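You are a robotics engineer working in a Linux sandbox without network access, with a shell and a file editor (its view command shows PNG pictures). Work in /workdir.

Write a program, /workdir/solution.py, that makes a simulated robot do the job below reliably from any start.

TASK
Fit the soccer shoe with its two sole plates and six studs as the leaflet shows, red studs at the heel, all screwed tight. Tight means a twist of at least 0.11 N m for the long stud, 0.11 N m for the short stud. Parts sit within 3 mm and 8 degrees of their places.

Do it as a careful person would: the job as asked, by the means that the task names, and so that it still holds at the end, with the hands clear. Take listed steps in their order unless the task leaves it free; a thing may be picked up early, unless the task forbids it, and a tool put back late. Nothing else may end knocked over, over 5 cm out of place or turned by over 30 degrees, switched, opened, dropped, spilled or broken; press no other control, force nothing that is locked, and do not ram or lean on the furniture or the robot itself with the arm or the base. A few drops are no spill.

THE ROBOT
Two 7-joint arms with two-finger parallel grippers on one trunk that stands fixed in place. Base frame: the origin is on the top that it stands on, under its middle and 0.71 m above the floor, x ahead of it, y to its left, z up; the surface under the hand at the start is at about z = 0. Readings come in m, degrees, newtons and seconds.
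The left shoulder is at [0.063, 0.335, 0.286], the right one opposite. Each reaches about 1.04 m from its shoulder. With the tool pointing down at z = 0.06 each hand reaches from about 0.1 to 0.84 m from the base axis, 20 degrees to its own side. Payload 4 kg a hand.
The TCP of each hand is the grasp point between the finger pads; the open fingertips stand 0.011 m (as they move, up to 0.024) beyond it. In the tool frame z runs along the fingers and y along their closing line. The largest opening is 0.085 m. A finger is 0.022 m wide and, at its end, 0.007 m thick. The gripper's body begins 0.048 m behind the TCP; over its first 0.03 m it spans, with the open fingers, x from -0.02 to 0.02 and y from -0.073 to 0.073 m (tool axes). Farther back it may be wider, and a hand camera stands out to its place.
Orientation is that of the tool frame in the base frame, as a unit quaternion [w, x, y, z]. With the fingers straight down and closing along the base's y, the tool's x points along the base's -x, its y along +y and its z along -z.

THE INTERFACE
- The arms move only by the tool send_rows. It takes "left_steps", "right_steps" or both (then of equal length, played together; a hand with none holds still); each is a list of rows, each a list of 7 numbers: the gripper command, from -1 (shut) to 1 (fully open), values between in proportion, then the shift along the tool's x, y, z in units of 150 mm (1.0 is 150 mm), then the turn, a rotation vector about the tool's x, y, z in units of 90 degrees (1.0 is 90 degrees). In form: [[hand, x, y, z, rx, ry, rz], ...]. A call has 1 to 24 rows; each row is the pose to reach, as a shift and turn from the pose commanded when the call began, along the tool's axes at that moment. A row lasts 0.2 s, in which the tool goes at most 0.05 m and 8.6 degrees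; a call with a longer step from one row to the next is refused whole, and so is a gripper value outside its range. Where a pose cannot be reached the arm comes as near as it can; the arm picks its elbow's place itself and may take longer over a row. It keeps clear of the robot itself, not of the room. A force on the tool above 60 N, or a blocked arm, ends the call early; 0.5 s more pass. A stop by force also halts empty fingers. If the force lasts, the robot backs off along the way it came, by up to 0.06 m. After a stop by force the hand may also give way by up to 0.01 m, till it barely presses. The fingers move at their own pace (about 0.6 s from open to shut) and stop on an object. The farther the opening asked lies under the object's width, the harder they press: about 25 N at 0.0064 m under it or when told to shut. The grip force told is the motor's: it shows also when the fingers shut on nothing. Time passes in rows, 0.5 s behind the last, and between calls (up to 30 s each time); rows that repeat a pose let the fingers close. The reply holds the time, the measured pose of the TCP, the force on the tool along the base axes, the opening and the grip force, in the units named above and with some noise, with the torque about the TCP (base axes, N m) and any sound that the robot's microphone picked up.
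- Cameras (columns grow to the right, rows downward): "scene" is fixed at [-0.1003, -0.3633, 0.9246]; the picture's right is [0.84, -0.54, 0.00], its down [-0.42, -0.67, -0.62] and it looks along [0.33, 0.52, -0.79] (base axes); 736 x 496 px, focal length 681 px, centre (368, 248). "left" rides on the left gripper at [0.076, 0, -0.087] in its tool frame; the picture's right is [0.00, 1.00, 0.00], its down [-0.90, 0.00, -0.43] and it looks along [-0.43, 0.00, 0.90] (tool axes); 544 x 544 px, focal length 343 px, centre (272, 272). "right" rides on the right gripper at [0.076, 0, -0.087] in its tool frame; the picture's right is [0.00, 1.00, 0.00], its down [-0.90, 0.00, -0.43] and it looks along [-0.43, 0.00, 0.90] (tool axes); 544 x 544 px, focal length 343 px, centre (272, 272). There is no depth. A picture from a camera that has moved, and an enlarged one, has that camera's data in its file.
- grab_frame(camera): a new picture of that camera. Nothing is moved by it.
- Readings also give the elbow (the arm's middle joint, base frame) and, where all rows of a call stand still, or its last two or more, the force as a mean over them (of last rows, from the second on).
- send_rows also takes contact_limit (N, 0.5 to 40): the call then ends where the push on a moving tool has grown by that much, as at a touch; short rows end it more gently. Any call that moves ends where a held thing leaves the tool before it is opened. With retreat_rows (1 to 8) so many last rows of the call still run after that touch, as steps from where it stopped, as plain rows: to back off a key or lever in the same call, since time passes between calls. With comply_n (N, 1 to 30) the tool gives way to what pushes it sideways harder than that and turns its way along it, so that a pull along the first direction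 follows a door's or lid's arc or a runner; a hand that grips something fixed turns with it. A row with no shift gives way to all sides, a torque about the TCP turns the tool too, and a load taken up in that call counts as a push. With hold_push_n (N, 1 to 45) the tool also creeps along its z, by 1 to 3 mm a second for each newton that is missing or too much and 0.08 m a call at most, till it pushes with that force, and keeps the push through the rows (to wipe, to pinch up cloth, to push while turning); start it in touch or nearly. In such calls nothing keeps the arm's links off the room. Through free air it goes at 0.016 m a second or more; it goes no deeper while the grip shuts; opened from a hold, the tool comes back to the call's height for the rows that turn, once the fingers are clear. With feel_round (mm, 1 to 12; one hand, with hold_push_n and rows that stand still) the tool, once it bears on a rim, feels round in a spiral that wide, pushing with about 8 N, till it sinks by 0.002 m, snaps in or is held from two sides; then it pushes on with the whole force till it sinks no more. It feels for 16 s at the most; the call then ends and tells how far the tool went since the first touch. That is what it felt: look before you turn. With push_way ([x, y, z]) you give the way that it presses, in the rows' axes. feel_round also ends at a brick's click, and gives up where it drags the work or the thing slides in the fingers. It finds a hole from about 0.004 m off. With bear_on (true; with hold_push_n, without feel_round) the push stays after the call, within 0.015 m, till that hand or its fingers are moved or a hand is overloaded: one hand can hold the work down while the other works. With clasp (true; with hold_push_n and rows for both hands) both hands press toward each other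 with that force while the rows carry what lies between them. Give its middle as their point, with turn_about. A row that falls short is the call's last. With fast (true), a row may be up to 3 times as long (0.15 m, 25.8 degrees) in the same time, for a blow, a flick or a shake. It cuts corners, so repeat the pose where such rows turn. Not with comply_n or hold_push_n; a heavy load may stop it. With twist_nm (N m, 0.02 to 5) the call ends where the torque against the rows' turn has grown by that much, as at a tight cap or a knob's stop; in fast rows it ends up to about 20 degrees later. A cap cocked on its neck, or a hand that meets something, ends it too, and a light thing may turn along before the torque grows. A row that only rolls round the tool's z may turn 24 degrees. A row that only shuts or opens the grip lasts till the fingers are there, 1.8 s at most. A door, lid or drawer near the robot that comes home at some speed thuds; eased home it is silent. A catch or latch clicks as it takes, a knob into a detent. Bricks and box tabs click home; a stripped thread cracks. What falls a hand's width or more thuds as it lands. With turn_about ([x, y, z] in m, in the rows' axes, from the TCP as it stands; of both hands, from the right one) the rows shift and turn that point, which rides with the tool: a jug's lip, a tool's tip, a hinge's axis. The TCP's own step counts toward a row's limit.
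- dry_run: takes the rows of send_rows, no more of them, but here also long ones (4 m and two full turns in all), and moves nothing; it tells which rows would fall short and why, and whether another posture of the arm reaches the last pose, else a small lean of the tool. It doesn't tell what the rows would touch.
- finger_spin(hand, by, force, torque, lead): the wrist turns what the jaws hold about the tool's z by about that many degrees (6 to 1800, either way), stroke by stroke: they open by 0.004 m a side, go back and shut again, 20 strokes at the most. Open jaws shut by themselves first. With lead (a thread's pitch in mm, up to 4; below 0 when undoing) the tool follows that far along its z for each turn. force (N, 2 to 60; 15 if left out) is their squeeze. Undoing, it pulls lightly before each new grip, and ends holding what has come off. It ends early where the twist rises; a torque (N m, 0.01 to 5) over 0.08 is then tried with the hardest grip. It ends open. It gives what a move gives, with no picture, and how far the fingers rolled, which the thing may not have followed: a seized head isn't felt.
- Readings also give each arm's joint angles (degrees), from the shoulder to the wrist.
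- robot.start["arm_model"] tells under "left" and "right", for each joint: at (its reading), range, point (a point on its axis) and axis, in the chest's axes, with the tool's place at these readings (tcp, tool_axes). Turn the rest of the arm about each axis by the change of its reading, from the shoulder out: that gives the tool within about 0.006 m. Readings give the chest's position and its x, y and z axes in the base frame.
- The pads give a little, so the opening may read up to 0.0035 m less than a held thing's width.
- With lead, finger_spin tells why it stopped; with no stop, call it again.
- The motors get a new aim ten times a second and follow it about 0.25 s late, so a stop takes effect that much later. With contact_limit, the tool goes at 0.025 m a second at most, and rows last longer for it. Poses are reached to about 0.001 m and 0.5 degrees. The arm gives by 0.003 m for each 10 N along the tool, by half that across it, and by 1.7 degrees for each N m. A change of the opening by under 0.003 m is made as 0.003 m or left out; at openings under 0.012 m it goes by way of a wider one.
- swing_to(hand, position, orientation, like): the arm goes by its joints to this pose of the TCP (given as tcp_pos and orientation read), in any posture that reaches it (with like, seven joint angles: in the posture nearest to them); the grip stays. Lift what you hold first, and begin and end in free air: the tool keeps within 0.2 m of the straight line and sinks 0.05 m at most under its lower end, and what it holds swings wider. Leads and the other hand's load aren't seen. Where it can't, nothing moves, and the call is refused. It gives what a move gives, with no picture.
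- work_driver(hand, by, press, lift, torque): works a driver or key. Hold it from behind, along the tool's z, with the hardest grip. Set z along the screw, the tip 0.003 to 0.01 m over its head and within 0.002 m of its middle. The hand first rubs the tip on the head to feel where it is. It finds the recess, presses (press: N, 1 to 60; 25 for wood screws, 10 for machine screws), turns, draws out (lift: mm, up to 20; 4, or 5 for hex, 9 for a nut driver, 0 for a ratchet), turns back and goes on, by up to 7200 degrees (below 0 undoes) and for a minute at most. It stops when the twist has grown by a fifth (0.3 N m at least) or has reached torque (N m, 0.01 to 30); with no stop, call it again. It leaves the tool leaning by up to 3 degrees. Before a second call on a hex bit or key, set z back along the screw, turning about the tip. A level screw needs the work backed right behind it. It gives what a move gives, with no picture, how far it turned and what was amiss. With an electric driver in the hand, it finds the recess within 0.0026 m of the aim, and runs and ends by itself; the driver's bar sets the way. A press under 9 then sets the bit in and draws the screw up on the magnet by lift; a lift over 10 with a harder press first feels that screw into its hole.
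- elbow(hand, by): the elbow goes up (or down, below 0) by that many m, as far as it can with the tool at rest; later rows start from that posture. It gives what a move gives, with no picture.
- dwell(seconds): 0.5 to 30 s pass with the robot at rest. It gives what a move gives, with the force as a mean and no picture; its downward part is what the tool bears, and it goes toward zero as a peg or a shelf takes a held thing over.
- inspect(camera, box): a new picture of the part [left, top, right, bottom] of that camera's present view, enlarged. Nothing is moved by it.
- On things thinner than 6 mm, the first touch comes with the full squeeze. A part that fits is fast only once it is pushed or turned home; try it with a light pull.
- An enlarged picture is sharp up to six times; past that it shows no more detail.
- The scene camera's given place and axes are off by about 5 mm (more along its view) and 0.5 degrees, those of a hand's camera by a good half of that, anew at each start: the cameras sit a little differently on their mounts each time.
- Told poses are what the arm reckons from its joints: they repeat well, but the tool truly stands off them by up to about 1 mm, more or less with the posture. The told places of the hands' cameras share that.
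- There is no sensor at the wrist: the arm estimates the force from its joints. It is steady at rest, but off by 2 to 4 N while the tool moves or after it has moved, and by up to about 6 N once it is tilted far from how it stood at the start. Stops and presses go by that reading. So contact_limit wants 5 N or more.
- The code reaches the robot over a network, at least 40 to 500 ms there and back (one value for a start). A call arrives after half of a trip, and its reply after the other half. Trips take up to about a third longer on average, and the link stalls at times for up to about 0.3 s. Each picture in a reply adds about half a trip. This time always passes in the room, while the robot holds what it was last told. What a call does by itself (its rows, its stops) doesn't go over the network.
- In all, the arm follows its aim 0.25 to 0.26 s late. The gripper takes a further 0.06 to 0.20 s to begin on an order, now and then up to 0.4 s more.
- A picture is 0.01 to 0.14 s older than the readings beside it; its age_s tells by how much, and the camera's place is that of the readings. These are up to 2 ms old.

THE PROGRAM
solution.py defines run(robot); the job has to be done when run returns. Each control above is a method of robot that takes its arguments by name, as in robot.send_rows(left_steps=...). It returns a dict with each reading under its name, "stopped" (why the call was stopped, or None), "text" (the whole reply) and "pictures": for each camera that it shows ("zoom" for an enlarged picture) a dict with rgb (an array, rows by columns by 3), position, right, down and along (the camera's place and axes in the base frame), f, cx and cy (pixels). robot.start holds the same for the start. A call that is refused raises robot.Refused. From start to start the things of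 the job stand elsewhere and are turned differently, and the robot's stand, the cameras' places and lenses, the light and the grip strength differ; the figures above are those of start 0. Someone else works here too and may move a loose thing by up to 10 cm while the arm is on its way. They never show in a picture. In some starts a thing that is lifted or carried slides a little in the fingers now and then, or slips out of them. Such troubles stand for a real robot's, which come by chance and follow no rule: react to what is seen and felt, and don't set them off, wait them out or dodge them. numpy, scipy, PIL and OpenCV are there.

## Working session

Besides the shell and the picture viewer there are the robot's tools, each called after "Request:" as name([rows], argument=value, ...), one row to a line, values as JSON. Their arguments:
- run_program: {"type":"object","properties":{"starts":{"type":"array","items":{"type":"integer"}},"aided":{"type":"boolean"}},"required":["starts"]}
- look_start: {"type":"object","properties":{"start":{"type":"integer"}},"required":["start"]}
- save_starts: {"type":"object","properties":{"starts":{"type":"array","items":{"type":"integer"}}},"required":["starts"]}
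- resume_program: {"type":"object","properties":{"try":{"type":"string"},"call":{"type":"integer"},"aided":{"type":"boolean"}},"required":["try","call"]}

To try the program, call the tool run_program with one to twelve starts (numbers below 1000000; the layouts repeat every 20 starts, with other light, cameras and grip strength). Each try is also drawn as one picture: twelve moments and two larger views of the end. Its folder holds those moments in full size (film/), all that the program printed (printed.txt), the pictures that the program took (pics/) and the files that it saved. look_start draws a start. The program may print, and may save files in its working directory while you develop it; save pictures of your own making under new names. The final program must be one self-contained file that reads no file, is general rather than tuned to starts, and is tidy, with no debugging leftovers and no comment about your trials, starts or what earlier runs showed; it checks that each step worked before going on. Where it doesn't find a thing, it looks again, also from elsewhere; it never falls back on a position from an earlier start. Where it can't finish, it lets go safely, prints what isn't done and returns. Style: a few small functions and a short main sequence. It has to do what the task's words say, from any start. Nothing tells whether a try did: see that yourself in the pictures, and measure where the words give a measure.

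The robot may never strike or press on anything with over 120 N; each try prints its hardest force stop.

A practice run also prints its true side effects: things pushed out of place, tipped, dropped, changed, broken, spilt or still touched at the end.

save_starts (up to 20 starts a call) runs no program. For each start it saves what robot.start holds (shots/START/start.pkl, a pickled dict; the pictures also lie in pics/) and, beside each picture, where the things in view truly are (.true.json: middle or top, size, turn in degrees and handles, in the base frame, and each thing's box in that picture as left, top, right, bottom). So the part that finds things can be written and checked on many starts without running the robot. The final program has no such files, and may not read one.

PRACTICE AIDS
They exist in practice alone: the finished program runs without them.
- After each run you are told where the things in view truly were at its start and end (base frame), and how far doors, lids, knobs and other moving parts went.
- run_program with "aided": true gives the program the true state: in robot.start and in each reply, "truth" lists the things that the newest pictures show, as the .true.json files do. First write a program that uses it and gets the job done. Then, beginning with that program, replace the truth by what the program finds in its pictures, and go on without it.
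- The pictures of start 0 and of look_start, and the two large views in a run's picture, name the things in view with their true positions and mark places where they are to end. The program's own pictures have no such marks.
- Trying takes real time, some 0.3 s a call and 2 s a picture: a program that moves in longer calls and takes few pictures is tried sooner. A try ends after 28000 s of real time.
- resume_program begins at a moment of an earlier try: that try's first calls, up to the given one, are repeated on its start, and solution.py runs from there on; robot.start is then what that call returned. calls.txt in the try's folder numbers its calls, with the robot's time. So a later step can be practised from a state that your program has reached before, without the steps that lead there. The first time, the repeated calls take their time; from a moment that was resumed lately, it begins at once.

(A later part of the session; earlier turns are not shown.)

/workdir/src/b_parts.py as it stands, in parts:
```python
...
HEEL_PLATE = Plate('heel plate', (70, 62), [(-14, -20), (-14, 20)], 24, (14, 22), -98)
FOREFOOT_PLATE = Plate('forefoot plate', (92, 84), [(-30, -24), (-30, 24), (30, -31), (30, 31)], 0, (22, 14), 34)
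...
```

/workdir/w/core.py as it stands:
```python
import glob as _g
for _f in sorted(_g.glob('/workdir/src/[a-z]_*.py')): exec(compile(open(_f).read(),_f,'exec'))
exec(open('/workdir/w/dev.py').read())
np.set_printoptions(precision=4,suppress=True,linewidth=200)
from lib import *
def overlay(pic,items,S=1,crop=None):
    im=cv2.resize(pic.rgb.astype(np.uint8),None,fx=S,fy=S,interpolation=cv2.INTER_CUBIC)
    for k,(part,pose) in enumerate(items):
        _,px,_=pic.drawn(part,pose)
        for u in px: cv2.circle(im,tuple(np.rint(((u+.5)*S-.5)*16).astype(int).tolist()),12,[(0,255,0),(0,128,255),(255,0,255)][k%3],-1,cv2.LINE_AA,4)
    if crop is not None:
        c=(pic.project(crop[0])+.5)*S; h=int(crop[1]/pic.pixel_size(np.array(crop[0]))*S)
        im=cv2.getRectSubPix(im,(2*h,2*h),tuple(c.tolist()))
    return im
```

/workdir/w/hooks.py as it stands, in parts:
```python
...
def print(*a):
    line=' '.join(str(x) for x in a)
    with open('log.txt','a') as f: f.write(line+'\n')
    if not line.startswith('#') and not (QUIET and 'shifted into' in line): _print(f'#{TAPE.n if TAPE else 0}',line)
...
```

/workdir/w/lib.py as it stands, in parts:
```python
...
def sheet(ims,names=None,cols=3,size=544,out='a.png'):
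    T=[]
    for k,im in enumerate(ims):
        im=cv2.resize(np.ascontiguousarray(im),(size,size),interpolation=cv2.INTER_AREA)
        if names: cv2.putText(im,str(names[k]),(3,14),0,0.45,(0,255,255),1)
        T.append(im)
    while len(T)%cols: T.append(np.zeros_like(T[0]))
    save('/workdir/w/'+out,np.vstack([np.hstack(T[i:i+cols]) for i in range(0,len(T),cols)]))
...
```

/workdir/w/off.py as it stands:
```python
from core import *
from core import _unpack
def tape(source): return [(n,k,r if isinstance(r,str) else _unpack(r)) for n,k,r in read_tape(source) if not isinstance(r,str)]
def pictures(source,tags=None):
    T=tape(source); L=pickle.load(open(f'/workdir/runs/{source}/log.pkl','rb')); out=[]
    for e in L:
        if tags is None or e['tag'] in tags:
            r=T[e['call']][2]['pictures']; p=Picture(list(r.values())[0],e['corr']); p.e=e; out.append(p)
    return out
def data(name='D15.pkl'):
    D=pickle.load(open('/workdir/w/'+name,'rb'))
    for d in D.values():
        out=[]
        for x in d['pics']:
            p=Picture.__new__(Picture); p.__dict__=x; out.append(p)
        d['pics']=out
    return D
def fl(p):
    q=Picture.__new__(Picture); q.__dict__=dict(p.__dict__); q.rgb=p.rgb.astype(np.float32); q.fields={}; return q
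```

Request:
run_program(starts=[0,15,8,4,11,17], aided=true)

```text
start 0: the program crashed; ended at 193 s after 78 calls; force stops 0; side effects: none; picture: runs/025_start0/film.png
truly, at the start (base frame, m): heel plate middle [0.353, 0.33, 0.013], turned -14.0 degrees; clamped soccer shoe middle [0.342, 0.1, 0.086], turned -90.0 degrees; forefoot plate middle [0.305, -0.126, 0.013], turned -81.0 degrees; long stud middle [0.194, 0.204, 0.016], turned -115.0 degrees; long stud middle [0.125, -0.017, 0.01], turned 16.0 degrees; short stud middle [0.241, 0.239, 0.013], turned 10.0 degrees; short stud middle [0.179, 0.133, 0.013], turned -53.0 degrees; short stud middle [0.161, 0.063, 0.007], turned 4.0 degrees; short stud middle [0.221, -0.083, 0.013], turned -177.0 degrees; front short carton flap middle [0.525, -0.171, 0.145], turned to -0.0 degrees (shut 0.0, open 160.0); stud leaflet middle [0.561, 0.347, 0.264], turned -89.0 degrees; left long carton flap middle [0.678, -0.097, 0.15], turned to 0.0 degrees (shut 0.0, open 160.0); cream work board middle [0.302, 0.1, 0.003], turned -90.0 degrees; packing tape middle [0.681, -0.163, 0.147], its own corners [[0.457, -0.138, 0.106], [0.461, -0.21, 0.106], [0.905, -0.189, 0.106], [0.901, -0.117, 0.106]], 90% lying open; Tempo Run packing slip middle [0.693, -0.163, 0.126], its own corners [[0.556, -0.274, 0.126], [0.835, -0.267, 0.127], [0.83, -0.051, 0.127], [0.551, -0.059, 0.126]], 100% lying open; right long carton flap middle [0.684, -0.23, 0.15], turned to 0.0 degrees (shut 0.0, open 160.0)
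truly, at the end (base frame, m): heel plate middle [0.168, 0.207, 0.012], turned 31.0 degrees; clamped soccer shoe middle [0.342, 0.1, 0.086], turned -90.0 degrees; forefoot plate middle [0.305, -0.126, 0.013], turned -81.0 degrees; long stud middle [0.157, 0.228, 0.008], turned -110.0 degrees; long stud middle [0.125, -0.017, 0.01], turned 16.0 degrees; short stud middle [0.241, 0.239, 0.013], turned 10.0 degrees; short stud middle [0.179, 0.133, 0.013], turned -53.0 degrees; short stud middle [0.161, 0.063, 0.007], turned 4.0 degrees; cream work board middle [0.302, 0.1, 0.003], turned -90.0 degrees; stud leaflet middle [0.561, 0.347, 0.264], turned -89.0 degrees; red t-shirt middle [0.224, 0.779, 0.04], its own corners (two of the hem, then the upper outer ends) [[0.305, 0.734, 0.006], [0.137, 0.709, 0.016], [0.16, 0.766, 0.005], [0.26, 0.779, 0.005]], the middle of its top edge [0.137, 0.839, 0.01], 19% lying open; shoe box lid middle [0.627, 0.337, 0.125], turned to -0.0 degrees (shut 0.0, open 165.0); shoe box middle [0.627, 0.352, 0.064], turned -87.0 degrees
truly, parts that move: front short carton flap turns from 0 (shut) to 160 (open) degrees: -0 at the start, -0 to -0 on the way, -0 at the end; left long carton flap turns from 0 (shut) to 160 (open) degrees: 0 at the start, 0 to 0 on the way, 0 at the end; right long carton flap turns from 0 (shut) to 160 (open) degrees: 0 at the start, 0 to 0 on the way, 0 at the end; shoe box lid turns from 0 (shut) to 165 (open) degrees: -0 at the start, -0 to -0 on the way, -0 at the end
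Traceback (most recent call last):
  File "solution.py", line 1672, in run
    try: _run(Tape(robot,*SOURCE))
         ~~~~^^^^^^^^^^^^^^^^^^^^^
  File "solution.py", line 1702, in _run
    ok=attempt(bench,fit_plate,plate)
  File "solution.py", line 1629, in wrapped
    r=old(*a,**k)
  File "solution.py", line 1536, in attempt
    action(bench, *arguments)
    ~~~~~~^^^^^^^^^^^^^^^^^^^
  File "solution.py", line 1334, in fit_plate
    shove_plate(bench, plate, pose)
    ~~~~~~~~~~~^^^^^^^^^^^^^^^^^^^^
  File "solution.py", line 1264, in shove_plate
    plan = bench.follow(shove_plans(bench, plate, pose), f'way to shift the {plate.name}')
  File "solution.py", line 1630, in wrapped
    after(r,_who(),*a,**k)
    ~~~~~^^^^^^^^^^^^^^^^^
  File "solution.py", line 1665, in _after_follow
    log('plan',purpose,f'{r.merit:.1f}',r.arm.side,bool(r.then),(tool[:3,3]*1000).round(1),f'yaw {heading(tool[:3,1])-90:.0f} lean {np.degrees(np.arcsin(np.cross(tool[:3,1],tool[:3,2])[2]*-1)):.0f}')
                                                   ~~~~^^^^^^^^
ValueError: The truth value of an array with more than one element is ambiguous. Use a.any() or a.all()

start 15: the program ran to its end; ended at 371 s after 191 calls; force stops 0; side effects: stud heel plate is still touched; picture: runs/025_start15/film.png
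truly, at the start (base frame, m): heel plate middle [0.296, 0.237, 0.013], turned -45.0 degrees; clamped soccer shoe middle [0.292, 0.0, 0.086], turned -90.0 degrees; forefoot plate middle [0.263, -0.237, 0.013], turned -179.0 degrees; long stud middle [0.118, 0.068, 0.012], turned 18.0 degrees; long stud middle [0.192, -0.124, 0.016], turned 6.0 degrees; short stud middle [0.193, 0.187, 0.013], turned 96.0 degrees; short stud middle [0.186, 0.016, 0.013], turned 37.0 degrees; short stud middle [0.144, -0.055, 0.013], turned -55.0 degrees; short stud middle [0.111, -0.169, 0.007], turned -102.0 degrees; front short carton flap middle [0.475, -0.271, 0.145], turned to -0.0 degrees (shut 0.0, open 160.0); packing tape middle [0.631, -0.263, 0.147], its own corners [[0.407, -0.238, 0.106], [0.411, -0.31, 0.106], [0.855, -0.289, 0.106], [0.851, -0.217, 0.106]], 90% lying open; right long carton flap middle [0.634, -0.33, 0.15], turned to 0.0 degrees (shut 0.0, open 160.0); left long carton flap middle [0.628, -0.197, 0.15], turned to 0.0 degrees (shut 0.0, open 160.0); stud leaflet middle [0.544, 0.257, 0.264], turned -92.0 degrees; Tempo Run packing slip middle [0.643, -0.263, 0.126], its own corners [[0.506, -0.374, 0.126], [0.785, -0.367, 0.127], [0.78, -0.151, 0.127], [0.501, -0.158, 0.126]], 100% lying open; shipping carton middle [0.631, -0.263, 0.074], turned -87.0 degrees
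truly, at the end (base frame, m): heel plate middle [0.296, 0.006, 0.33], turned -44.0 degrees; clamped soccer shoe middle [0.293, 0.0, 0.086], turned -91.0 degrees; forefoot plate middle [0.214, 0.15, 0.016], turned 46.0 degrees; long stud middle [0.118, 0.068, 0.012], turned 19.0 degrees; long stud middle [0.192, -0.124, 0.016], turned 6.0 degrees; short stud middle [0.193, 0.187, 0.013], turned 96.0 degrees; short stud middle [0.186, 0.016, 0.013], turned 37.0 degrees; short stud middle [0.144, -0.055, 0.013], turned -55.0 degrees; short stud middle [0.111, -0.169, 0.007], turned -102.0 degrees; stud leaflet middle [0.552, 0.251, 0.264], turned -90.0 degrees; cream work board middle [0.252, 0.0, 0.003], turned -90.0 degrees; front short carton flap middle [0.475, -0.271, 0.145], turned to -0.0 degrees (shut 0.0, open 160.0); shoe box lid middle [0.609, 0.244, 0.125], turned to -0.0 degrees (shut 0.0, open 165.0); left long carton flap middle [0.628, -0.197, 0.15], turned to 0.0 degrees (shut 0.0, open 160.0); shoe box middle [0.609, 0.259, 0.064], turned -89.0 degrees; packing tape middle [0.631, -0.263, 0.147], its own corners [[0.407, -0.238, 0.106], [0.411, -0.31, 0.106], [0.855, -0.289, 0.106], [0.851, -0.217, 0.106]], 90% lying open
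truly, parts that move: front short carton flap turns from 0 (shut) to 160 (open) degrees: -0 at the start, -0 to -0 on the way, -0 at the end; right long carton flap turns from 0 (shut) to 160 (open) degrees: 0 at the start, 0 to 0 on the way, 0 at the end; left long carton flap turns from 0 (shut) to 160 (open) degrees: 0 at the start, 0 to 0 on the way, 0 at the end; shoe box lid turns from 0 (shut) to 165 (open) degrees: -0 at the start, -0 to -0 on the way, -0 at the end
 there is no free spot for the forefoot plate within reach
#133 Setback: there is no free spot for the forefoot plate within reach
#133 Setback: there is no free spot for the forefoot plate within reach
#133 Setback: there is no free spot for the forefoot plate within reach
#133 Setback: there is no free spot for the forefoot plate within reach
#133 Setback: there is no free spot for the forefoot plate within reach
#133 Setback: there is no free spot for the forefoot plate within reach
#133 Setback: there is no free spot for the forefoot plate within reach
#133 Setback: there is no free spot for the forefoot plate within reach
#133 Setback: there is no free spot for the forefoot plate within reach
#133 Setback: there is no free spot for the forefoot plate within reach
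#133 Setback: there is no free spot for the forefoot plate within reach
#184 Setback: the forefoot plate slipped out of the fingers
#184 Setback: there is no free spot for the heel plate within reach
#184 Setback: there is no free spot for the heel plate within reach
#184 Setback: there is no free spot for the heel plate within reach
#184 Setback: there is no free spot for the heel plate within reach
#184 Setback: there is no free spot for the heel plate within reach
#184 Setback: there is no free spot for the heel plate within reach
#184 Setback: there is no free spot for the heel plate within reach
#184 Setback: there is no free spot for the heel plate within reach
#184 Setback: there is no free spot for the heel plate within reach
#184 Setback: there is no free spot for the heel plate within reach
#184 Setback: there is no free spot for the heel plate within reach
#184 FAILED heel plate 1
#184 Setback: there is no free spot for the heel plate within reach
#184 Setback: there is no free spot for the heel plate within reach
#184 Setback: there is no free spot for the heel plate within reach
#184 Setback: there is no free spot for the heel plate within reach
#184 Setback: there is no free spot for the heel plate within reach
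#184 Setback: there is no free spot for the heel plate within reach
#184 Setback: there is no free spot for the heel plate within reach
#184 Setback: there is no free spot for the heel plate within reach
#184 Setback: there is no free spot for the heel plate within reach
#184 Setback: there is no free spot for the heel plate within reach
#184 Setback: there is no free spot for the heel plate within reach
#184 Setback: there is no free spot for the heel plate within reach

start 8: the program ran to its end; ended at 1125 s after 457 calls; force stops 0; side effects: none; picture: runs/025_start8/film.png
truly, at the start (base frame, m): heel plate middle [0.382, 0.232, 0.013], turned 110.0 degrees; clamped soccer shoe middle [0.342, 0.0, 0.086], turned -90.0 degrees; forefoot plate middle [0.337, -0.212, 0.013], turned -90.0 degrees; long stud middle [0.247, 0.077, 0.016], turned 76.0 degrees; long stud middle [0.154, -0.017, 0.008], turned 85.0 degrees; short stud middle [0.21, 0.142, 0.013], turned -78.0 degrees; short stud middle [0.195, 0.02, 0.013], turned 124.0 degrees; short stud middle [0.23, -0.067, 0.013], turned 22.0 degrees; short stud middle [0.202, -0.182, 0.013], turned 140.0 degrees; front short carton flap middle [0.525, -0.271, 0.145], turned to -0.0 degrees (shut 0.0, open 160.0); stud leaflet middle [0.591, 0.247, 0.264], turned -90.0 degrees; left long carton flap middle [0.678, -0.197, 0.15], turned to 0.0 degrees (shut 0.0, open 160.0); packing tape middle [0.681, -0.263, 0.147], its own corners [[0.457, -0.238, 0.106], [0.461, -0.31, 0.106], [0.905, -0.289, 0.106], [0.901, -0.217, 0.106]], 90% lying open; right long carton flap middle [0.684, -0.33, 0.15], turned to 0.0 degrees (shut 0.0, open 160.0); Tempo Run packing slip middle [0.693,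 -0.263, 0.126], its own corners [[0.556, -0.374, 0.126], [0.835, -0.367, 0.127], [0.83, -0.151, 0.127], [0.551, -0.159, 0.126]], 100% lying open; shipping carton middle [0.681, -0.263, 0.074], turned -87.0 degrees
truly, at the end (base frame, m): heel plate middle [0.336, 0.138, 0.023], turned -99.0 degrees; clamped soccer shoe middle [0.371, -0.009, 0.086], turned -87.0 degrees; forefoot plate middle [0.373, -0.043, 0.163], turned -87.0 degrees; long stud middle [0.271, 0.065, 0.016], turned 79.0 degrees; long stud middle [0.154, -0.017, 0.008], turned 85.0 degrees; short stud middle [0.232, 0.128, 0.013], turned -76.0 degrees; short stud middle [0.222, 0.005, 0.013], turned 126.0 degrees; short stud middle [0.261, -0.08, 0.013], turned 24.0 degrees; short stud middle [0.237, -0.196, 0.013], turned 142.0 degrees; cream work board middle [0.329, -0.01, 0.003], turned -88.0 degrees; red t-shirt middle [0.224, 0.679, 0.04], its own corners (two of the hem, then the upper outer ends) [[0.305, 0.634, 0.006], [0.137, 0.609, 0.016], [0.16, 0.666, 0.005], [0.26, 0.679, 0.005]], the middle of its top edge [0.137, 0.739, 0.01], 19% lying open; stud leaflet middle [0.6, 0.24, 0.264], turned -88.0 degrees; left long carton flap middle [0.683, -0.197, 0.15], turned to 0.1 degrees (shut 0.0, open 160.0); packing tape middle [0.686, -0.264, 0.147], its own corners [[0.462, -0.237, 0.106], [0.465, -0.309, 0.106], [0.91, -0.29, 0.106], [0.906, -0.219, 0.106]], 91% lying open; shoe box lid middle [0.657, 0.237, 0.125], turned to -0.0 degrees (shut 0.0, open 165.0); shipping carton middle [0.686, -0.264, 0.074], turned -88.0 degrees
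truly, parts that move: front short carton flap turns from 0 (shut) to 160 (open) degrees: -0 at the start, -0 to -0 on the way, -0 at the end; left long carton flap turns from 0 (shut) to 160 (open) degrees: 0 at the start, 0 to 0.1 on the way, 0.1 at the end; right long carton flap turns from 0 (shut) to 160 (open) degrees: 0 at the start, 0 to 0 on the way, 0 at the end; shoe box lid turns from 0 (shut) to 165 (open) degrees: -0 at the start, -0 to -0 on the way, -0 at the end
#96 Setback: there is no way to shift the heel plate within reach
#131 Setback: there is no way to shift the heel plate within reach
#140 Setback: there is no way to shift the heel plate within reach
#149 Setback: there is no way to shift the heel plate within reach
#158 Setback: there is no way to shift the heel plate within reach
#167 Setback: there is no way to shift the heel plate within reach
#176 Setback: there is no way to shift the heel plate within reach
#185 Setback: there is no way to shift the heel plate within reach
#194 Setback: there is no way to shift the heel plate within reach
#203 Setback: there is no way to shift the heel plate within reach
#212 Setback: there is no way to shift the heel plate within reach
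#221 Setback: there is no way to shift the heel plate within reach
#221 FAILED heel plate 2
#242 Setback: the forefoot plate slipped out of the fingers
#261 Setback: the forefoot plate is no longer where it was
#320 Setback: there is no way to shift the forefoot plate within reach
#455 OK forefoot plate

start 4: the program crashed; ended at 354 s after 166 calls; force stops 0; side effects: stud fore plate on the floor; picture: runs/025_start4/film.png
truly, at the start (base frame, m): heel plate middle [0.384, 0.328, 0.013], turned -9.0 degrees; clamped soccer shoe middle [0.342, 0.1, 0.086], turned -90.0 degrees; forefoot plate middle [0.336, -0.138, 0.013], turned 40.0 degrees; long stud middle [0.244, 0.164, 0.016], turned 25.0 degrees; long stud middle [0.141, -0.033, 0.01], turned -156.0 degrees; short stud middle [0.239, 0.276, 0.013], turned 85.0 degrees; short stud middle [0.213, 0.118, 0.013], turned -70.0 degrees; short stud middle [0.166, 0.064, 0.007], turned 150.0 degrees; short stud middle [0.232, -0.05, 0.013], turned -90.0 degrees; stud leaflet middle [0.582, 0.355, 0.264], turned -91.0 degrees; front short carton flap middle [0.525, -0.171, 0.145], turned to -0.0 degrees (shut 0.0, open 160.0); shoe box lid middle [0.648, 0.343, 0.125], turned to -0.0 degrees (shut 0.0, open 165.0); left long carton flap middle [0.678, -0.097, 0.15], turned to 0.0 degrees (shut 0.0, open 160.0); cream work board middle [0.302, 0.1, 0.003], turned -90.0 degrees; packing tape middle [0.681, -0.163, 0.147], its own corners [[0.457, -0.138, 0.106], [0.461, -0.21, 0.106], [0.905, -0.189, 0.106], [0.901, -0.117, 0.106]], 90% lying open; shoe box middle [0.647, 0.358, 0.064], turned -89.0 degrees
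truly, at the end (base frame, m): heel plate middle [0.269, 0.21, 0.014], turned -133.0 degrees; clamped soccer shoe middle [0.342, 0.1, 0.086], turned -90.0 degrees; forefoot plate middle [1.102, 1.883, -0.703], turned 27.0 degrees; long stud middle [0.244, 0.164, 0.016], turned 25.0 degrees; long stud middle [0.141, -0.033, 0.01], turned -156.0 degrees; short stud middle [0.239, 0.276, 0.013], turned 85.0 degrees; short stud middle [0.213, 0.118, 0.013], turned -70.0 degrees; short stud middle [0.166, 0.064, 0.007], turned 150.0 degrees; short stud middle [0.185, -0.045, 0.013], turned -89.0 degrees; cream work board middle [0.302, 0.1, 0.003], turned -90.0 degrees; stud leaflet middle [0.582, 0.355, 0.264], turned -91.0 degrees; red t-shirt middle [0.224, 0.779, 0.04], its own corners (two of the hem, then the upper outer ends) [[0.305, 0.734, 0.006], [0.137, 0.709, 0.016], [0.16, 0.766, 0.005], [0.26, 0.779, 0.005]], the middle of its top edge [0.137, 0.839, 0.01], 19% lying open; shoe box lid middle [0.648, 0.343, 0.125], turned to -0.0 degrees (shut 0.0, open 165.0); shoe box middle [0.647, 0.358, 0.064], turned -89.0 degrees
truly, parts that move: front short carton flap turns from 0 (shut) to 160 (open) degrees: -0 at the start, -0 to -0 on the way, -0 at the end; shoe box lid turns from 0 (shut) to 165 (open) degrees: -0 at the start, -0 to -0 on the way, -0 at the end; left long carton flap turns from 0 (shut) to 160 (open) degrees: 0 at the start, 0 to 0 on the way, 0 at the end; right long carton flap turns from 0 (shut) to 160 (open) degrees: 0 at the start, 0 to 0 on the way, 0 at the end
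oot plate within reach
#112 Setback: there is no free spot for the forefoot plate within reach
#112 Setback: there is no free spot for the forefoot plate within reach
#112 FAILED forefoot plate 2
#112 Setback: there is no free spot for the forefoot plate within reach
#112 Setback: there is no free spot for the forefoot plate within reach
#112 Setback: there is no free spot for the forefoot plate within reach
#112 Setback: there is no free spot for the forefoot plate within reach
#112 Setback: there is no free spot for the forefoot plate within reach
#112 Setback: there is no free spot for the forefoot plate within reach
#112 Setback: there is no free spot for the forefoot plate within reach
#112 Setback: there is no free spot for the forefoot plate within reach
#112 Setback: there is no free spot for the forefoot plate within reach
#112 Setback: there is no free spot for the forefoot plate within reach
#112 Setback: there is no free spot for the forefoot plate within reach
#112 Setback: there is no free spot for the forefoot plate within reach
#123 Setback: the forefoot plate slipped out of the fingers
Traceback (most recent call last):
  File "solution.py", line 1672, in run
    try: _run(Tape(robot,*SOURCE))
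         ~~~~^^^^^^^^^^^^^^^^^^^^^
  File "solution.py", line 1702, in _run
    ok=attempt(bench,fit_plate,plate)
  File "solution.py", line 1629, in wrapped
    r=old(*a,**k)
  File "solution.py", line 1536, in attempt
    action(bench, *arguments)
    ~~~~~~^^^^^^^^^^^^^^^^^^^
  File "solution.py", line 1334, in fit_plate
    shove_plate(bench, plate, pose)
    ~~~~~~~~~~~^^^^^^^^^^^^^^^^^^^^
  File "solution.py", line 1264, in shove_plate
    plan = bench.follow(shove_plans(bench, plate, pose), f'way to shift the {plate.name}')
  File "solution.py", line 1630, in wrapped
    after(r,_who(),*a,**k)
    ~~~~~^^^^^^^^^^^^^^^^^
  File "solution.py", line 1665, in _after_follow
    log('plan',purpose,f'{r.merit:.1f}',r.arm.side,bool(r.then),(tool[:3,3]*1000).round(1),f'yaw {heading(tool[:3,1])-90:.0f} lean {np.degrees(np.arcsin(np.cross(tool[:3,1],tool[:3,2])[2]*-1)):.0f}')
                                                   ~~~~^^^^^^^^
ValueError: The truth value of an array with more than one element is ambiguous. Use a.any() or a.all()

start 11: the program ran to its end; ended at 1449 s after 633 calls; force stops 0; side effects: none; picture: runs/025_start11/film.png
truly, at the start (base frame, m): heel plate middle [0.343, 0.237, 0.013], turned -93.0 degrees; clamped soccer shoe middle [0.357, 0.023, 0.086], turned 90.0 degrees; forefoot plate middle [0.319, -0.189, 0.013], turned -93.0 degrees; long stud middle [0.183, 0.14, 0.016], turned 10.0 degrees; long stud middle [0.17, -0.004, 0.016], turned 118.0 degrees; short stud middle [0.186, 0.192, 0.013], turned 34.0 degrees; short stud middle [0.218, 0.086, 0.013], turned -82.0 degrees; short stud middle [0.164, 0.049, 0.01], turned 62.0 degrees; short stud middle [0.178, -0.113, 0.013], turned 103.0 degrees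; front short carton flap middle [0.525, -0.221, 0.145], turned to -0.0 degrees (shut 0.0, open 160.0); stud leaflet middle [0.597, 0.304, 0.264], turned -92.0 degrees; left long carton flap middle [0.678, -0.147, 0.15], turned to 0.0 degrees (shut 0.0, open 160.0); packing tape middle [0.681, -0.213, 0.147], its own corners [[0.457, -0.188, 0.106], [0.461, -0.26, 0.106], [0.905, -0.239, 0.106], [0.901, -0.167, 0.106]], 90% lying open; Tempo Run packing slip middle [0.693, -0.213, 0.126], its own corners [[0.556, -0.324, 0.126], [0.835, -0.317, 0.127], [0.83, -0.101, 0.127], [0.551, -0.109, 0.126]], 100% lying open; right long carton flap middle [0.684, -0.28, 0.15], turned to 0.0 degrees (shut 0.0, open 160.0); shoe box lid middle [0.663, 0.291, 0.125], turned to -0.0 degrees (shut 0.0, open 165.0)
truly, at the end (base frame, m): heel plate middle [0.438, -0.177, 0.021], turned -87.0 degrees; clamped soccer shoe middle [0.357, 0.023, 0.086], turned 90.0 degrees; forefoot plate middle [0.364, 0.128, 0.16], turned 180.0 degrees; long stud middle [0.183, 0.14, 0.016], turned 10.0 degrees; long stud middle [0.17, -0.004, 0.016], turned 118.0 degrees; short stud middle [0.186, 0.192, 0.013], turned 34.0 degrees; short stud middle [0.218, 0.086, 0.013], turned -82.0 degrees; short stud middle [0.164, 0.049, 0.01], turned 62.0 degrees; short stud middle [0.178, -0.113, 0.013], turned 103.0 degrees; cream work board middle [0.296, 0.024, 0.003], turned -93.0 degrees; front short carton flap middle [0.525, -0.221, 0.145], turned to -0.0 degrees (shut 0.0, open 160.0); stud leaflet middle [0.597, 0.304, 0.264], turned -92.0 degrees
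truly, parts that move: front short carton flap turns from 0 (shut) to 160 (open) degrees: -0 at the start, -0 to -0 on the way, -0 at the end; left long carton flap turns from 0 (shut) to 160 (open) degrees: 0 at the start, 0 to 0 on the way, 0 at the end; right long carton flap turns from 0 (shut) to 160 (open) degrees: 0 at the start, 0 to 0 on the way, 0 at the end; shoe box lid turns from 0 (shut) to 165 (open) degrees: -0 at the start, -0 to -0 on the way, -0 at the end
#89 Setback: the forefoot plate was not found
#110 Setback: the forefoot plate was not found
#131 Setback: the forefoot plate was not found
#152 Setback: the forefoot plate was not found
#173 Setback: the forefoot plate was not found
#194 Setback: the forefoot plate was not found
#215 Setback: the forefoot plate was not found
#236 Setback: the forefoot plate was not found
#257 Setback: the forefoot plate was not found
#278 Setback: the forefoot plate was not found
#299 Setback: the forefoot plate was not found
#320 Setback: the forefoot plate was not found
#320 FAILED forefoot plate 1
#369 Setback: the heel plate was not found
#390 Setback: the heel plate was not found
#411 Setback: the heel plate was not found
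#432 Setback: the heel plate was not found
#485 Setback: the heel plate was not found
#506 Setback: the heel plate was not found
#527 Setback: the heel plate was not found
#548 Setback: the heel plate was not found
#569 Setback: the heel plate was not found
#590 Setback: the heel plate was not found
#611 Setback: the heel plate was not found
#632 Setback: the heel plate was not found
#632 FAILED heel plate 1

start 17: the program crashed; ended at 1023 s after 476 calls; force stops 0; side effects: none; picture: runs/025_start17/film.png
truly, at the start (base frame, m): heel plate middle [0.361, 0.243, 0.013], turned -90.0 degrees; clamped soccer shoe middle [0.342, 0.0, 0.086], turned -90.0 degrees; forefoot plate middle [0.337, -0.212, 0.013], turned -90.0 degrees; long stud middle [0.167, 0.096, 0.012], turned 60.0 degrees; long stud middle [0.232, -0.09, 0.016], turned -90.0 degrees; short stud middle [0.205, 0.203, 0.013], turned 18.0 degrees; short stud middle [0.184, 0.019, 0.013], turned 172.0 degrees; short stud middle [0.178, -0.064, 0.013], turned -165.0 degrees; short stud middle [0.219, -0.126, 0.013], turned 159.0 degrees; stud leaflet middle [0.57, 0.254, 0.264], turned -95.0 degrees; front short carton flap middle [0.525, -0.271, 0.145], turned to -0.0 degrees (shut 0.0, open 160.0); shoe box lid middle [0.635, 0.238, 0.125], turned to -0.0 degrees (shut 0.0, open 165.0); cream work board middle [0.302, 0.0, 0.003], turned -90.0 degrees; left long carton flap middle [0.678, -0.197, 0.15], turned to 0.0 degrees (shut 0.0, open 160.0); packing tape middle [0.681, -0.263, 0.147], its own corners [[0.457, -0.238, 0.106], [0.461, -0.31, 0.106], [0.905, -0.289, 0.106], [0.901, -0.217, 0.106]], 90% lying open
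truly, at the end (base frame, m): heel plate middle [0.476, 0.065, 0.007], turned 67.0 degrees; clamped soccer shoe middle [0.342, 0.0, 0.086], turned -90.0 degrees; forefoot plate middle [0.234, -0.106, 0.017], turned -108.0 degrees; long stud middle [0.167, 0.096, 0.012], turned 59.0 degrees; short stud middle [0.205, 0.203, 0.013], turned 18.0 degrees; short stud middle [0.184, 0.019, 0.013], turned 172.0 degrees; short stud middle [0.178, -0.064, 0.013], turned -165.0 degrees; cream work board middle [0.302, 0.0, 0.003], turned -90.0 degrees; front short carton flap middle [0.525, -0.271, 0.145], turned to -0.0 degrees (shut 0.0, open 160.0)
truly, parts that move: front short carton flap turns from 0 (shut) to 160 (open) degrees: -0 at the start, -0 to -0 on the way, -0 at the end; shoe box lid turns from 0 (shut) to 165 (open) degrees: -0 at the start, -0 to -0 on the way, -0 at the end; left long carton flap turns from 0 (shut) to 160 (open) degrees: 0 at the start, 0 to 0 on the way, 0 at the end; right long carton flap turns from 0 (shut) to 160 (open) degrees: 0 at the start, 0 to 0 on the way, 0 at the end
#101 Setback: the heel plate was not found
#135 Setback: the heel plate was not found
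#162 Setback: the heel plate was not found
#189 Setback: the heel plate was not found
#216 Setback: the heel plate was not found
#243 Setback: the heel plate was not found
#270 Setback: the heel plate was not found
#304 Setback: the heel plate was not found
#331 Setback: the heel plate was not found
#358 Setback: the heel plate was not found
#385 Setback: the heel plate was not found
#418 Setback: the heel plate was not found
#418 FAILED heel plate 1
#433 Setback: the forefoot plate is no longer where it was
Traceback (most recent call last):
  File "solution.py", line 1672, in run
    try: _run(Tape(robot,*SOURCE))
         ~~~~^^^^^^^^^^^^^^^^^^^^^
  File "solution.py", line 1702, in _run
    ok=attempt(bench,fit_plate,plate)
  File "solution.py", line 1629, in wrapped
    r=old(*a,**k)
  File "solution.py", line 1536, in attempt
    action(bench, *arguments)
    ~~~~~~^^^^^^^^^^^^^^^^^^^
  File "solution.py", line 1334, in fit_plate
    shove_plate(bench, plate, pose)
    ~~~~~~~~~~~^^^^^^^^^^^^^^^^^^^^
  File "solution.py", line 1264, in shove_plate
    plan = bench.follow(shove_plans(bench, plate, pose), f'way to shift the {plate.name}')
  File "solution.py", line 1630, in wrapped
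    after(r,_who(),*a,**k)
    ~~~~~^^^^^^^^^^^^^^^^^
  File "solution.py", line 1665, in _after_follow
    log('plan',purpose,f'{r.merit:.1f}',r.arm.side,bool(r.then),(tool[:3,3]*1000).round(1),f'yaw {heading(tool[:3,1])-90:.0f} lean {np.degrees(np.arcsin(np.cross(tool[:3,1],tool[:3,2])[2]*-1)):.0f}')
                                                   ~~~~^^^^^^^^
ValueError: The truth value of an array with more than one element is ambiguous. Use a.any() or a.all()
```

```bash
cd /workdir; sed -i 's/bool(r.then)/r.then is not None and len(r.then)>0/' w/hooks.py; show(){ grep -v -E "survey|====|find_plate" runs/$1/log.txt | uniq | cut -c1-175 | sed -n "$2p"; }; echo 15; show 025_start15 4,34; echo 4; show 025_start4 10,26
```

```text
15
Setback: the forefoot plate is no longer where it was
#66 LOCATED forefoot plate [ 177.4 -236.7    6. ] tilt 0 ('forefoot plate', [0.178, -0.236, 0.013], 0)
#70 plan grip on the forefoot plate 8.4 left True [ 177.4 -236.7   71.2] yaw -179 lean 0
#71 pick forefoot plate ag=0.73 [ 177.  -236.2    6. ] tilt 1 d=[-0.5  0.5  0. ] turn=[-0.   0.7 -0.1]
#73 [149.0] shut_on l p=[ 177.1 -235.4   36.4] F=[0.7, -0.7, 0.5] w=24.3 q7=-78.6  
#74 [149.9] shut_on l p=[ 177.4 -236.8   36.5] F=[2.2, -1.8, 0.1] w=24.3 q7=-78.9  
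#75 [151.2] shut_on l p=[ 177.2 -236.7   36.5] F=[2.4, -1.8, 0.2] w=14.1 q7=-78.9  
#79 DROP [ 0.3  -0.14  0.16] 0
#92 LOCATED forefoot plate [ 355.1 -276.     6. ] tilt 0 ('forefoot plate', [0.354, -0.276, 0.013], 0)
#97 plan grip on the forefoot plate 2.7 left True [ 350.2 -275.7   72.7] yaw -3 lean 12
#98 pick forefoot plate ag=0.69 [ 354.7 -277.1    6. ] tilt 0 d=[-0.4 -1.1  0. ] turn=[ 0.3  0.3 -0.1]
#100 [205.5] shut_on l p=[ 349.5 -276.8   37.4] F=[0.9, -1.4, 0.1] w=31.5 q7=106.7  
#101 [206.6] shut_on l p=[ 349.6 -276.6   37.5] F=[0.4, -0.8, 0.1] w=31.5 q7=106.7  
#102 [207.7] shut_on l p=[ 349.7 -276.5   37.1] F=[0.6, -0.7, 1.1] w=21.9 q7=106.7  
#103 REFUSED swing_to it found no way there; nothing moved
#104 REFUSED swing_to it found no way there; nothing moved
#105 REFUSED swing_to it found no way there; nothing moved
#108 DROP [ 0.31 -0.15  0.16] 0
#120 LOCATED forefoot plate [ 336.  -227.9   20. ] tilt 180 ('forefoot plate', [0.336, -0.226, 0.013], 180)
#124 plan grip on the forefoot plate 3.1 left False [ 331.  -229.7   57.3] yaw -160 lean -30
#125 pick forefoot plate ag=0.94 [ 335.7 -227.2   20. ] tilt 180 d=[-0.3  0.7  0. ] turn=[-0.3 -0.1 -0.2]
#127 [255.4] shut_on l p=[ 330.2 -235.    28.1] F=[0.8, -0.7, -0.2] w=85.2 q7=-107.8  
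#128 [256.5] shut_on l p=[ 327.2 -231.6   28.7] F=[0.6, -0.7, 1.4] w=85.2 q7=-107.8  
#129 [257.8] shut_on l p=[ 329.5 -226.7   23.3] F=[0.3, -0.6, -1.0] w=85.2 q7=-115.2  
#130 [258.7] shut_on l p=[ 330.1 -227.2   21.5] F=[1.3, -0.7, -0.4] w=85.2 q7=-115.0  
#131 [260.5] shut_on l p=[ 330.4 -227.4   22.4] F=[-0.1, -1.0, 1.6] w=84.0 q7=-114.9  
#132 REFUSED swing_to it found no way there; nothing moved
#133 REFUSED swing_to it found no way there; nothing moved
Setback: the left hand found no way to [0.29 0.   0.33]
Setback: there is no free spot for the forefoot plate within reach
FAILED forefoot plate 2
4
#78 pick forefoot plate ag=0.77 [326.9 -92.1   6. ] tilt 0 d=[-0.1 -0.8  0. ] turn=[-0.2  0.1 -0.1]
#80 [171.7] shut_on l p=[327.3 -96.9  38. ] F=[0.8, 0.5, 0.6] w=32.3 q7=18.5  
#81 [172.5] shut_on l p=[327.3 -96.9  38.3] F=[0.7, 0.4, 0.6] w=32.3 q7=18.5  
#82 [173.7] shut_on l p=[327.8 -96.7  38.2] F=[0.6, 0.1, 0.7] w=22.1 q7=19.1  
#86 DROP [ 0.35 -0.04  0.16] 0
#98 LOCATED forefoot plate [361.1 -84.2  20. ] tilt 180 ('forefoot plate', [0.361, -0.085, 0.013], 180)
#102 plan grip on the forefoot plate 7.7 left False [359.7 -88.4  56.8] yaw 72 lean 24
#103 pick forefoot plate ag=0.81 [360.9 -84.6  20. ] tilt 180 d=[-0.2 -0.4  0. ] turn=[ 0.2  0.2 -0.1]
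#105 [215.7] shut_on l p=[352.1 -88.9  27.3] F=[0.7, 0.2, 1.4] w=85.1 q7=26.5  
#106 [216.8] shut_on l p=[358.5 -91.5  28.9] F=[0.5, 0.4, -0.4] w=85.1 q7=26.7  
#107 [218.0] shut_on l p=[361.1 -88.8  21.7] F=[1.0, 0.2, 0.1] w=85.1 q7=34.4  
#108 [218.8] shut_on l p=[361.9 -89.9  21.8] F=[0.8, 0.3, 0.0] w=85.1 q7=34.4  
#109 [220.5] shut_on l p=[361.6 -90.1  22.2] F=[1.1, -0.3, -0.4] w=84.0 q7=34.2  
#112 check_load forefoot plate ag=0.39 [343.1  -9.8 329. ] tilt 67 d=[ 0.1 -9.4 -0.8] turn=[ -0.9 -28.   -0.5] SLID ev 0/0 held [-0.4 -0.5 12.9]
Setback: the forefoot plate sits askew in the fingers
Setback: there is no free spot for the forefoot plate within reach
FAILED forefoot plate 2
```

```bash
cd /workdir; show(){ grep -v -E "survey|====|find_plate" runs/$1/log.txt | uniq | cut -c1-175 | sed -n "$2p"; }; echo 8; grep -v -E "survey|====|find_plate|check_load|shut_on|pick " runs/025_start8/log.txt | cut -c1-160 | sed -n '3,22p;44,70p'; cd w; python - <<'E'
from off import *
ims=[];nm=[]
for s,tags,idx in [('025_start4',['check_load'],[0]),('025_start8',['two_views'],[4,5]),('025_start11',['locate_plate'],[1,2]),('025_start11',['locate_plate'],[-3])]:
    P=pictures(s,tags)
    for i in idx:
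        p=P[i]; f=p.e.get('fit')
        ims.append(overlay(p,[(FOREFOOT_PLATE if 'fore' in f[0] else HEEL_PLATE,f[1])] if f else [])); nm.append(f"{s} {p.e['call']}")
sheet(ims,nm,cols=3,size=480)
E
```

```text
8
#60 DROP [0.32 0.17 0.16] 0
#72 LOCATED heel plate [286.1 208.4   6. ] tilt 0 ('heel plate', [0.286, 0.208, 0.013], 0)
#77 plan grip on the heel plate 6.0 right True [262.7 203.3  70.9] yaw -168 lean 0
#86 DROP [0.3  0.13 0.16] 0
#96 LOCATED heel plate [314.6 146.7  16.6] tilt 16 ('heel plate', [0.315, 0.147, 0.023], 16)
Setback: there is no way to shift the heel plate within reach
#131 LOCATED heel plate [315.  145.9  15.6] tilt 14 ('heel plate', [0.315, 0.147, 0.023], 16)
Setback: there is no way to shift the heel plate within reach
#140 LOCATED heel plate [314.9 145.8  15.9] tilt 15 ('heel plate', [0.315, 0.147, 0.023], 16)
Setback: there is no way to shift the heel plate within reach
#149 LOCATED heel plate [315.1 145.7  17.3] tilt 17 ('heel plate', [0.315, 0.147, 0.023], 16)
Setback: there is no way to shift the heel plate within reach
#158 LOCATED heel plate [315.  145.7  17.8] tilt 18 ('heel plate', [0.315, 0.147, 0.023], 16)
Setback: there is no way to shift the heel plate within reach
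#167 LOCATED heel plate [314.7 145.8  15.6] tilt 14 ('heel plate', [0.315, 0.147, 0.023], 16)
Setback: there is no way to shift the heel plate within reach
#176 LOCATED heel plate [314.8 145.8  15.8] tilt 15 ('heel plate', [0.315, 0.147, 0.023], 16)
Setback: there is no way to shift the heel plate within reach
#185 LOCATED heel plate [315.  145.7  15.4] tilt 14 ('heel plate', [0.315, 0.147, 0.023], 16)
Setback: there is no way to shift the heel plate within reach
#320 LOCATED forefoot plate [ 393.9 -186.6   20. ] tilt 180 ('forefoot plate', [0.393, -0.187, 0.013], 180)
Setback: there is no way to shift the forefoot plate within reach
#328 [829.1] travel r p=[ 361.1 -305.4  249. ] F=[-0.5, 0.5, 0.7] w=85.1 q7=120.4  
#331 LOCATED forefoot plate [ 394. -187.   20.] tilt 180 ('forefoot plate', [0.393, -0.187, 0.013], 180)
#336 [855.4] travel l p=[ 391.8 -190.    57.6] F=[-0.9, -1.4, 0.0] w=85.1 q7=48.5  
#336 plan grip on the forefoot plate -1.2 left False [ 392.4 -190.    57.2] yaw 62 lean 18
#347 [874.2] turn_over r p=[ 318.8 -535.3  330. ] F=[2.2, 0.2, 1.0] w=32.0 q7=48.9  
#349 [885.1] turn_over r p=[340.6 -51.8 326.8] F=[-1.4, 0.9, -0.3] w=32.0 q7=-126.1  
#354 [895.0] turn_over l p=[358.4  98.4 360.2] F=[0.1, -4.0, 0.4] w=85.1 q7=111.2  
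#355 REFUSED swing_to it found no way there; nothing moved
#359 DROP [ 0.35 -0.17  0.16] -56.649
#369 LOCATED forefoot plate [ 383.3 -291.8   14. ] tilt 180 ('forefoot plate', [0.383, -0.291, 0.007], 180)
#373 plan grip on the forefoot plate 8.2 right False [ 383.3 -291.8   53.2] yaw 16 lean 0
#384 [981.6] turn_over l p=[322.  535.1 330.1] F=[-1.0, -1.0, 2.2] w=32.0 q7=101.3  
#386 [987.8] turn_over l p=[337.   51.5 326.8] F=[-0.1, -2.7, 0.0] w=32.0 q7=19.3  
#391 [997.8] turn_over r p=[ 342.2 -105.2  330.3] F=[-1.6, 1.5, -0.1] w=85.1 q7=-71.2  
#395 DROP [ 0.34 -0.1   0.16] 0
#432 LOCATED forefoot plate [344.2 -98.5 156.3] tilt 19 ('forefoot plate', [0.343, -0.101, 0.165], 19)
#436 plan grip on the forefoot plate 8.2 right True [ 341.6 -108.1  219.7] yaw -266 lean 18
#452 [1120.8] lower_plate r p=[364.9 -43.3 184.8] F=[0.4, -0.2, 0.7] w=22.1 q7=-38.7 stopped in row 12 (right hand): the force on the tool changed by as much as
#455 lay_plate forefoot plate ag=0.81 [373.1 -42.3 157.6] tilt 1 d=[0.5 0.1 1.7] turn=[ 0.7 -0.7 -0.1]
OK forefoot plate
```

View /workdir/w/a.png

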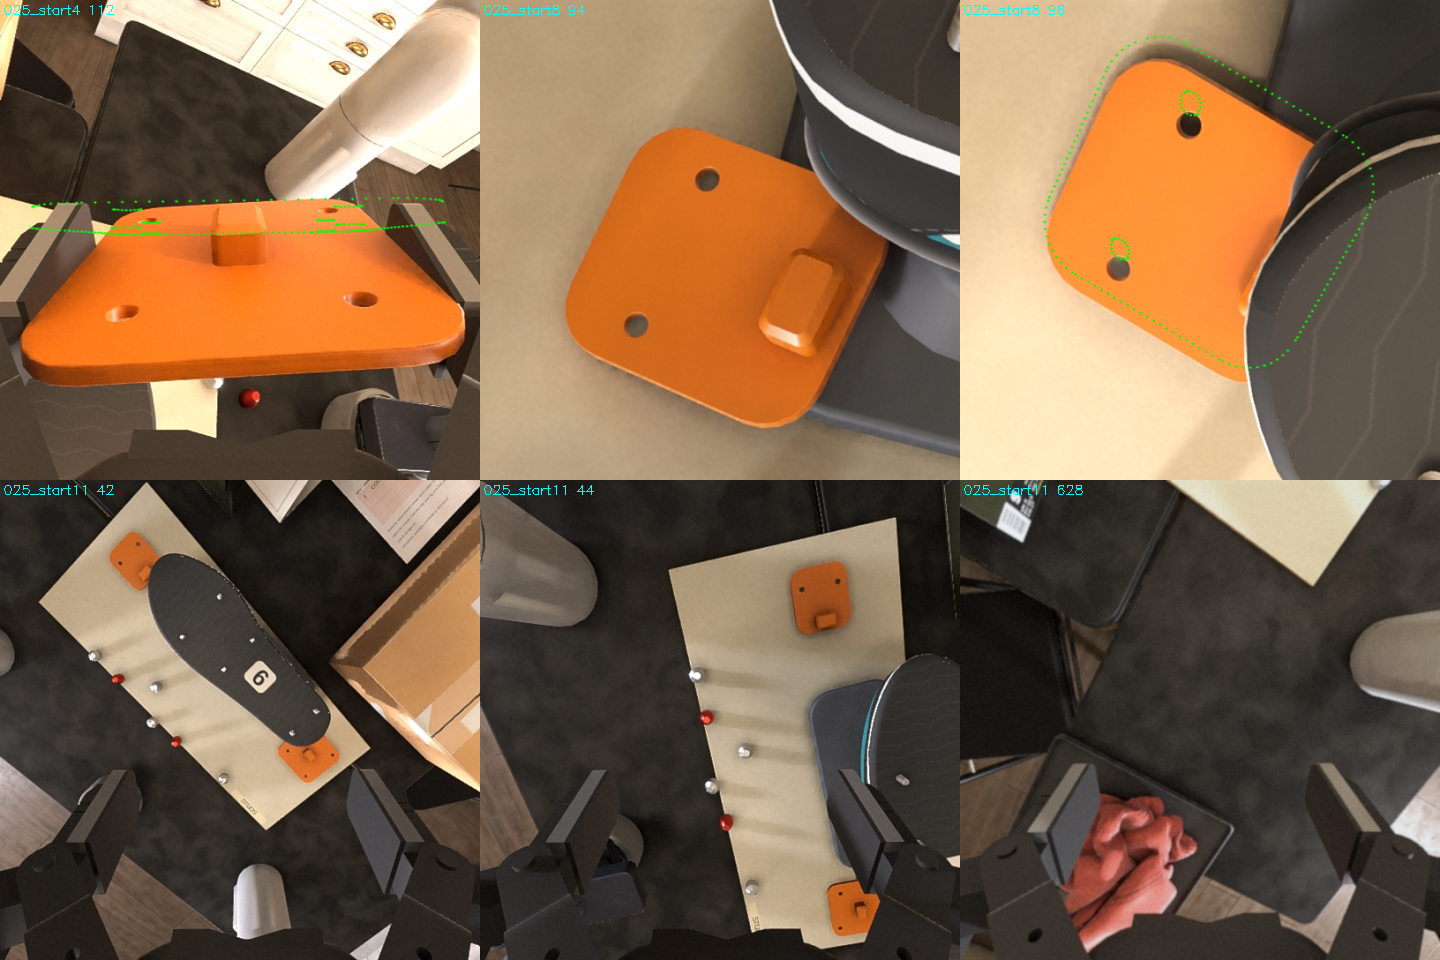

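```bash
cd /workdir; grep -v -E "survey|====|find_plate|check_load|pick " runs/025_start8/log.txt | cut -c1-200 | sed -n '/^#2[2-9][0-9]\|^#3[01][0-9]/p' | head -30; cd w; python - <<'E'
from off import *
T=tape('025_start8'); last=None
for i,(n,k,r) in enumerate(T):
    t=[t for t in r.get('truth',[]) if 'clamped' in t['name']]
    if t and t[0]['centre']!=last: last=t[0]['centre']; print(i,n,last)
ims=[];nm=[]
for s,calls in [('025_start11',(72,77)),('025_start11',(352,369)),('025_start17',(80,101))]:
    P=[p for p in pictures(s,['locate_plate','two_views']) if calls[0]<=p.e['call']<=calls[1]]
    print(s,[(p.e['call'],p.e['tag'][:3]) for p in P])
    for p in P[:4 if s[-1]=='1' else 6]:
        ims.append(p.rgb.astype(np.uint8)); nm.append(f"{s} {p.e['call']}")
sheet(ims[:12],nm,cols=4,size=380)
E
```

```text
#221 LOCATED heel plate [315.  145.8  15.6] tilt 14 ('heel plate', [0.315, 0.147, 0.023], 16)
#230 LOCATED forefoot plate [ 337.3 -212.     6. ] tilt 0 ('forefoot plate', [0.337, -0.212, 0.013], 0)
#235 plan grip on the forefoot plate 7.9 left True [ 337.3 -212.    71.2] yaw -269 lean 0
#238 [625.9] shut_on l p=[ 336. -212.   36.] F=[-0.2, -1.1, 1.6] w=24.4 q7=25.0  
#239 [626.8] shut_on l p=[ 336.1 -212.    36.3] F=[-0.1, -1.1, 1.6] w=24.4 q7=25.0  
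#240 [628.1] shut_on l p=[ 336.2 -212.2   36.4] F=[-0.3, -0.5, 1.2] w=13.9 q7=25.1  
#256 LOCATED forefoot plate [ 327.8 -327.2   14. ] tilt 180 ('forefoot plate', [0.328, -0.327, 0.007], 180)
#260 plan grip on the forefoot plate 8.9 right False [ 327.8 -327.2   51.7] yaw 42 lean 0
#281 LOCATED forefoot plate [ 268.9 -371.6   14. ] tilt 180 ('forefoot plate', [0.269, -0.371, 0.007], 180)
#285 plan grip on the forefoot plate 5.4 right False [ 271.4 -369.3   51.2] yaw -137 lean 18
#288 [730.6] shut_on r p=[ 276.5 -373.    22.8] F=[0.9, -0.5, 0.2] w=84.8 q7=26.9  
#289 [731.7] shut_on r p=[ 273.3 -368.1   23. ] F=[0.9, -1.1, -0.3] w=84.8 q7=26.2  
#290 [733.0] shut_on r p=[ 269.4 -367.1   15.9] F=[1.8, -0.5, -1.1] w=84.8 q7=12.5  
#291 [733.9] shut_on r p=[ 269.7 -368.2   16.9] F=[1.9, -0.1, -1.2] w=84.8 q7=12.8  
#292 [735.5] shut_on r p=[ 269.9 -368.2   17.2] F=[1.9, -0.3, 1.7] w=84.2 q7=12.8  
#296 [745.2] turn_over l p=[322.3 534.8 330. ] F=[1.8, -0.6, -0.1] w=32.3 q7=35.2  
#298 [755.5] turn_over l p=[342.2  51.3 329.6] F=[-0.9, -4.5, -0.6] w=32.3 q7=-128.7  
#299 [757.2] shut_on l p=[341.3  29.4 330.1] F=[0.2, -2.9, 0.7] w=32.3 q7=-128.3  
#300 [758.1] shut_on l p=[342.3  29.6 329.9] F=[-0.2, -3.1, 0.8] w=32.3 q7=-128.4  
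#301 [759.2] shut_on l p=[342.6  29.6 330.7] F=[-0.1, -2.7, 3.0] w=22.1 q7=-128.7  
#303 [765.3] turn_over r p=[359.4 -98.4 359.6] F=[-1.7, 1.6, -0.4] w=85.1 q7=110.9  
#307 DROP [ 0.35 -0.13  0.16] 0
0 start [0.342, 0.0, 0.086]
393 swing_to [0.371, -0.009, 0.086]
025_start11 [(72, 'loc'), (74, 'loc'), (76, 'loc')]
025_start11 [(353, 'loc'), (355, 'loc'), (357, 'loc'), (359, 'loc'), (361, 'loc'), (363, 'loc'), (365, 'loc'), (367, 'loc'), (369, 'loc')]
025_start17 [(81, 'loc'), (85, 'two'), (88, 'two'), (90, 'loc'), (92, 'two'), (94, 'two'), (96, 'loc'), (99, 'loc'), (101, 'loc')]
```

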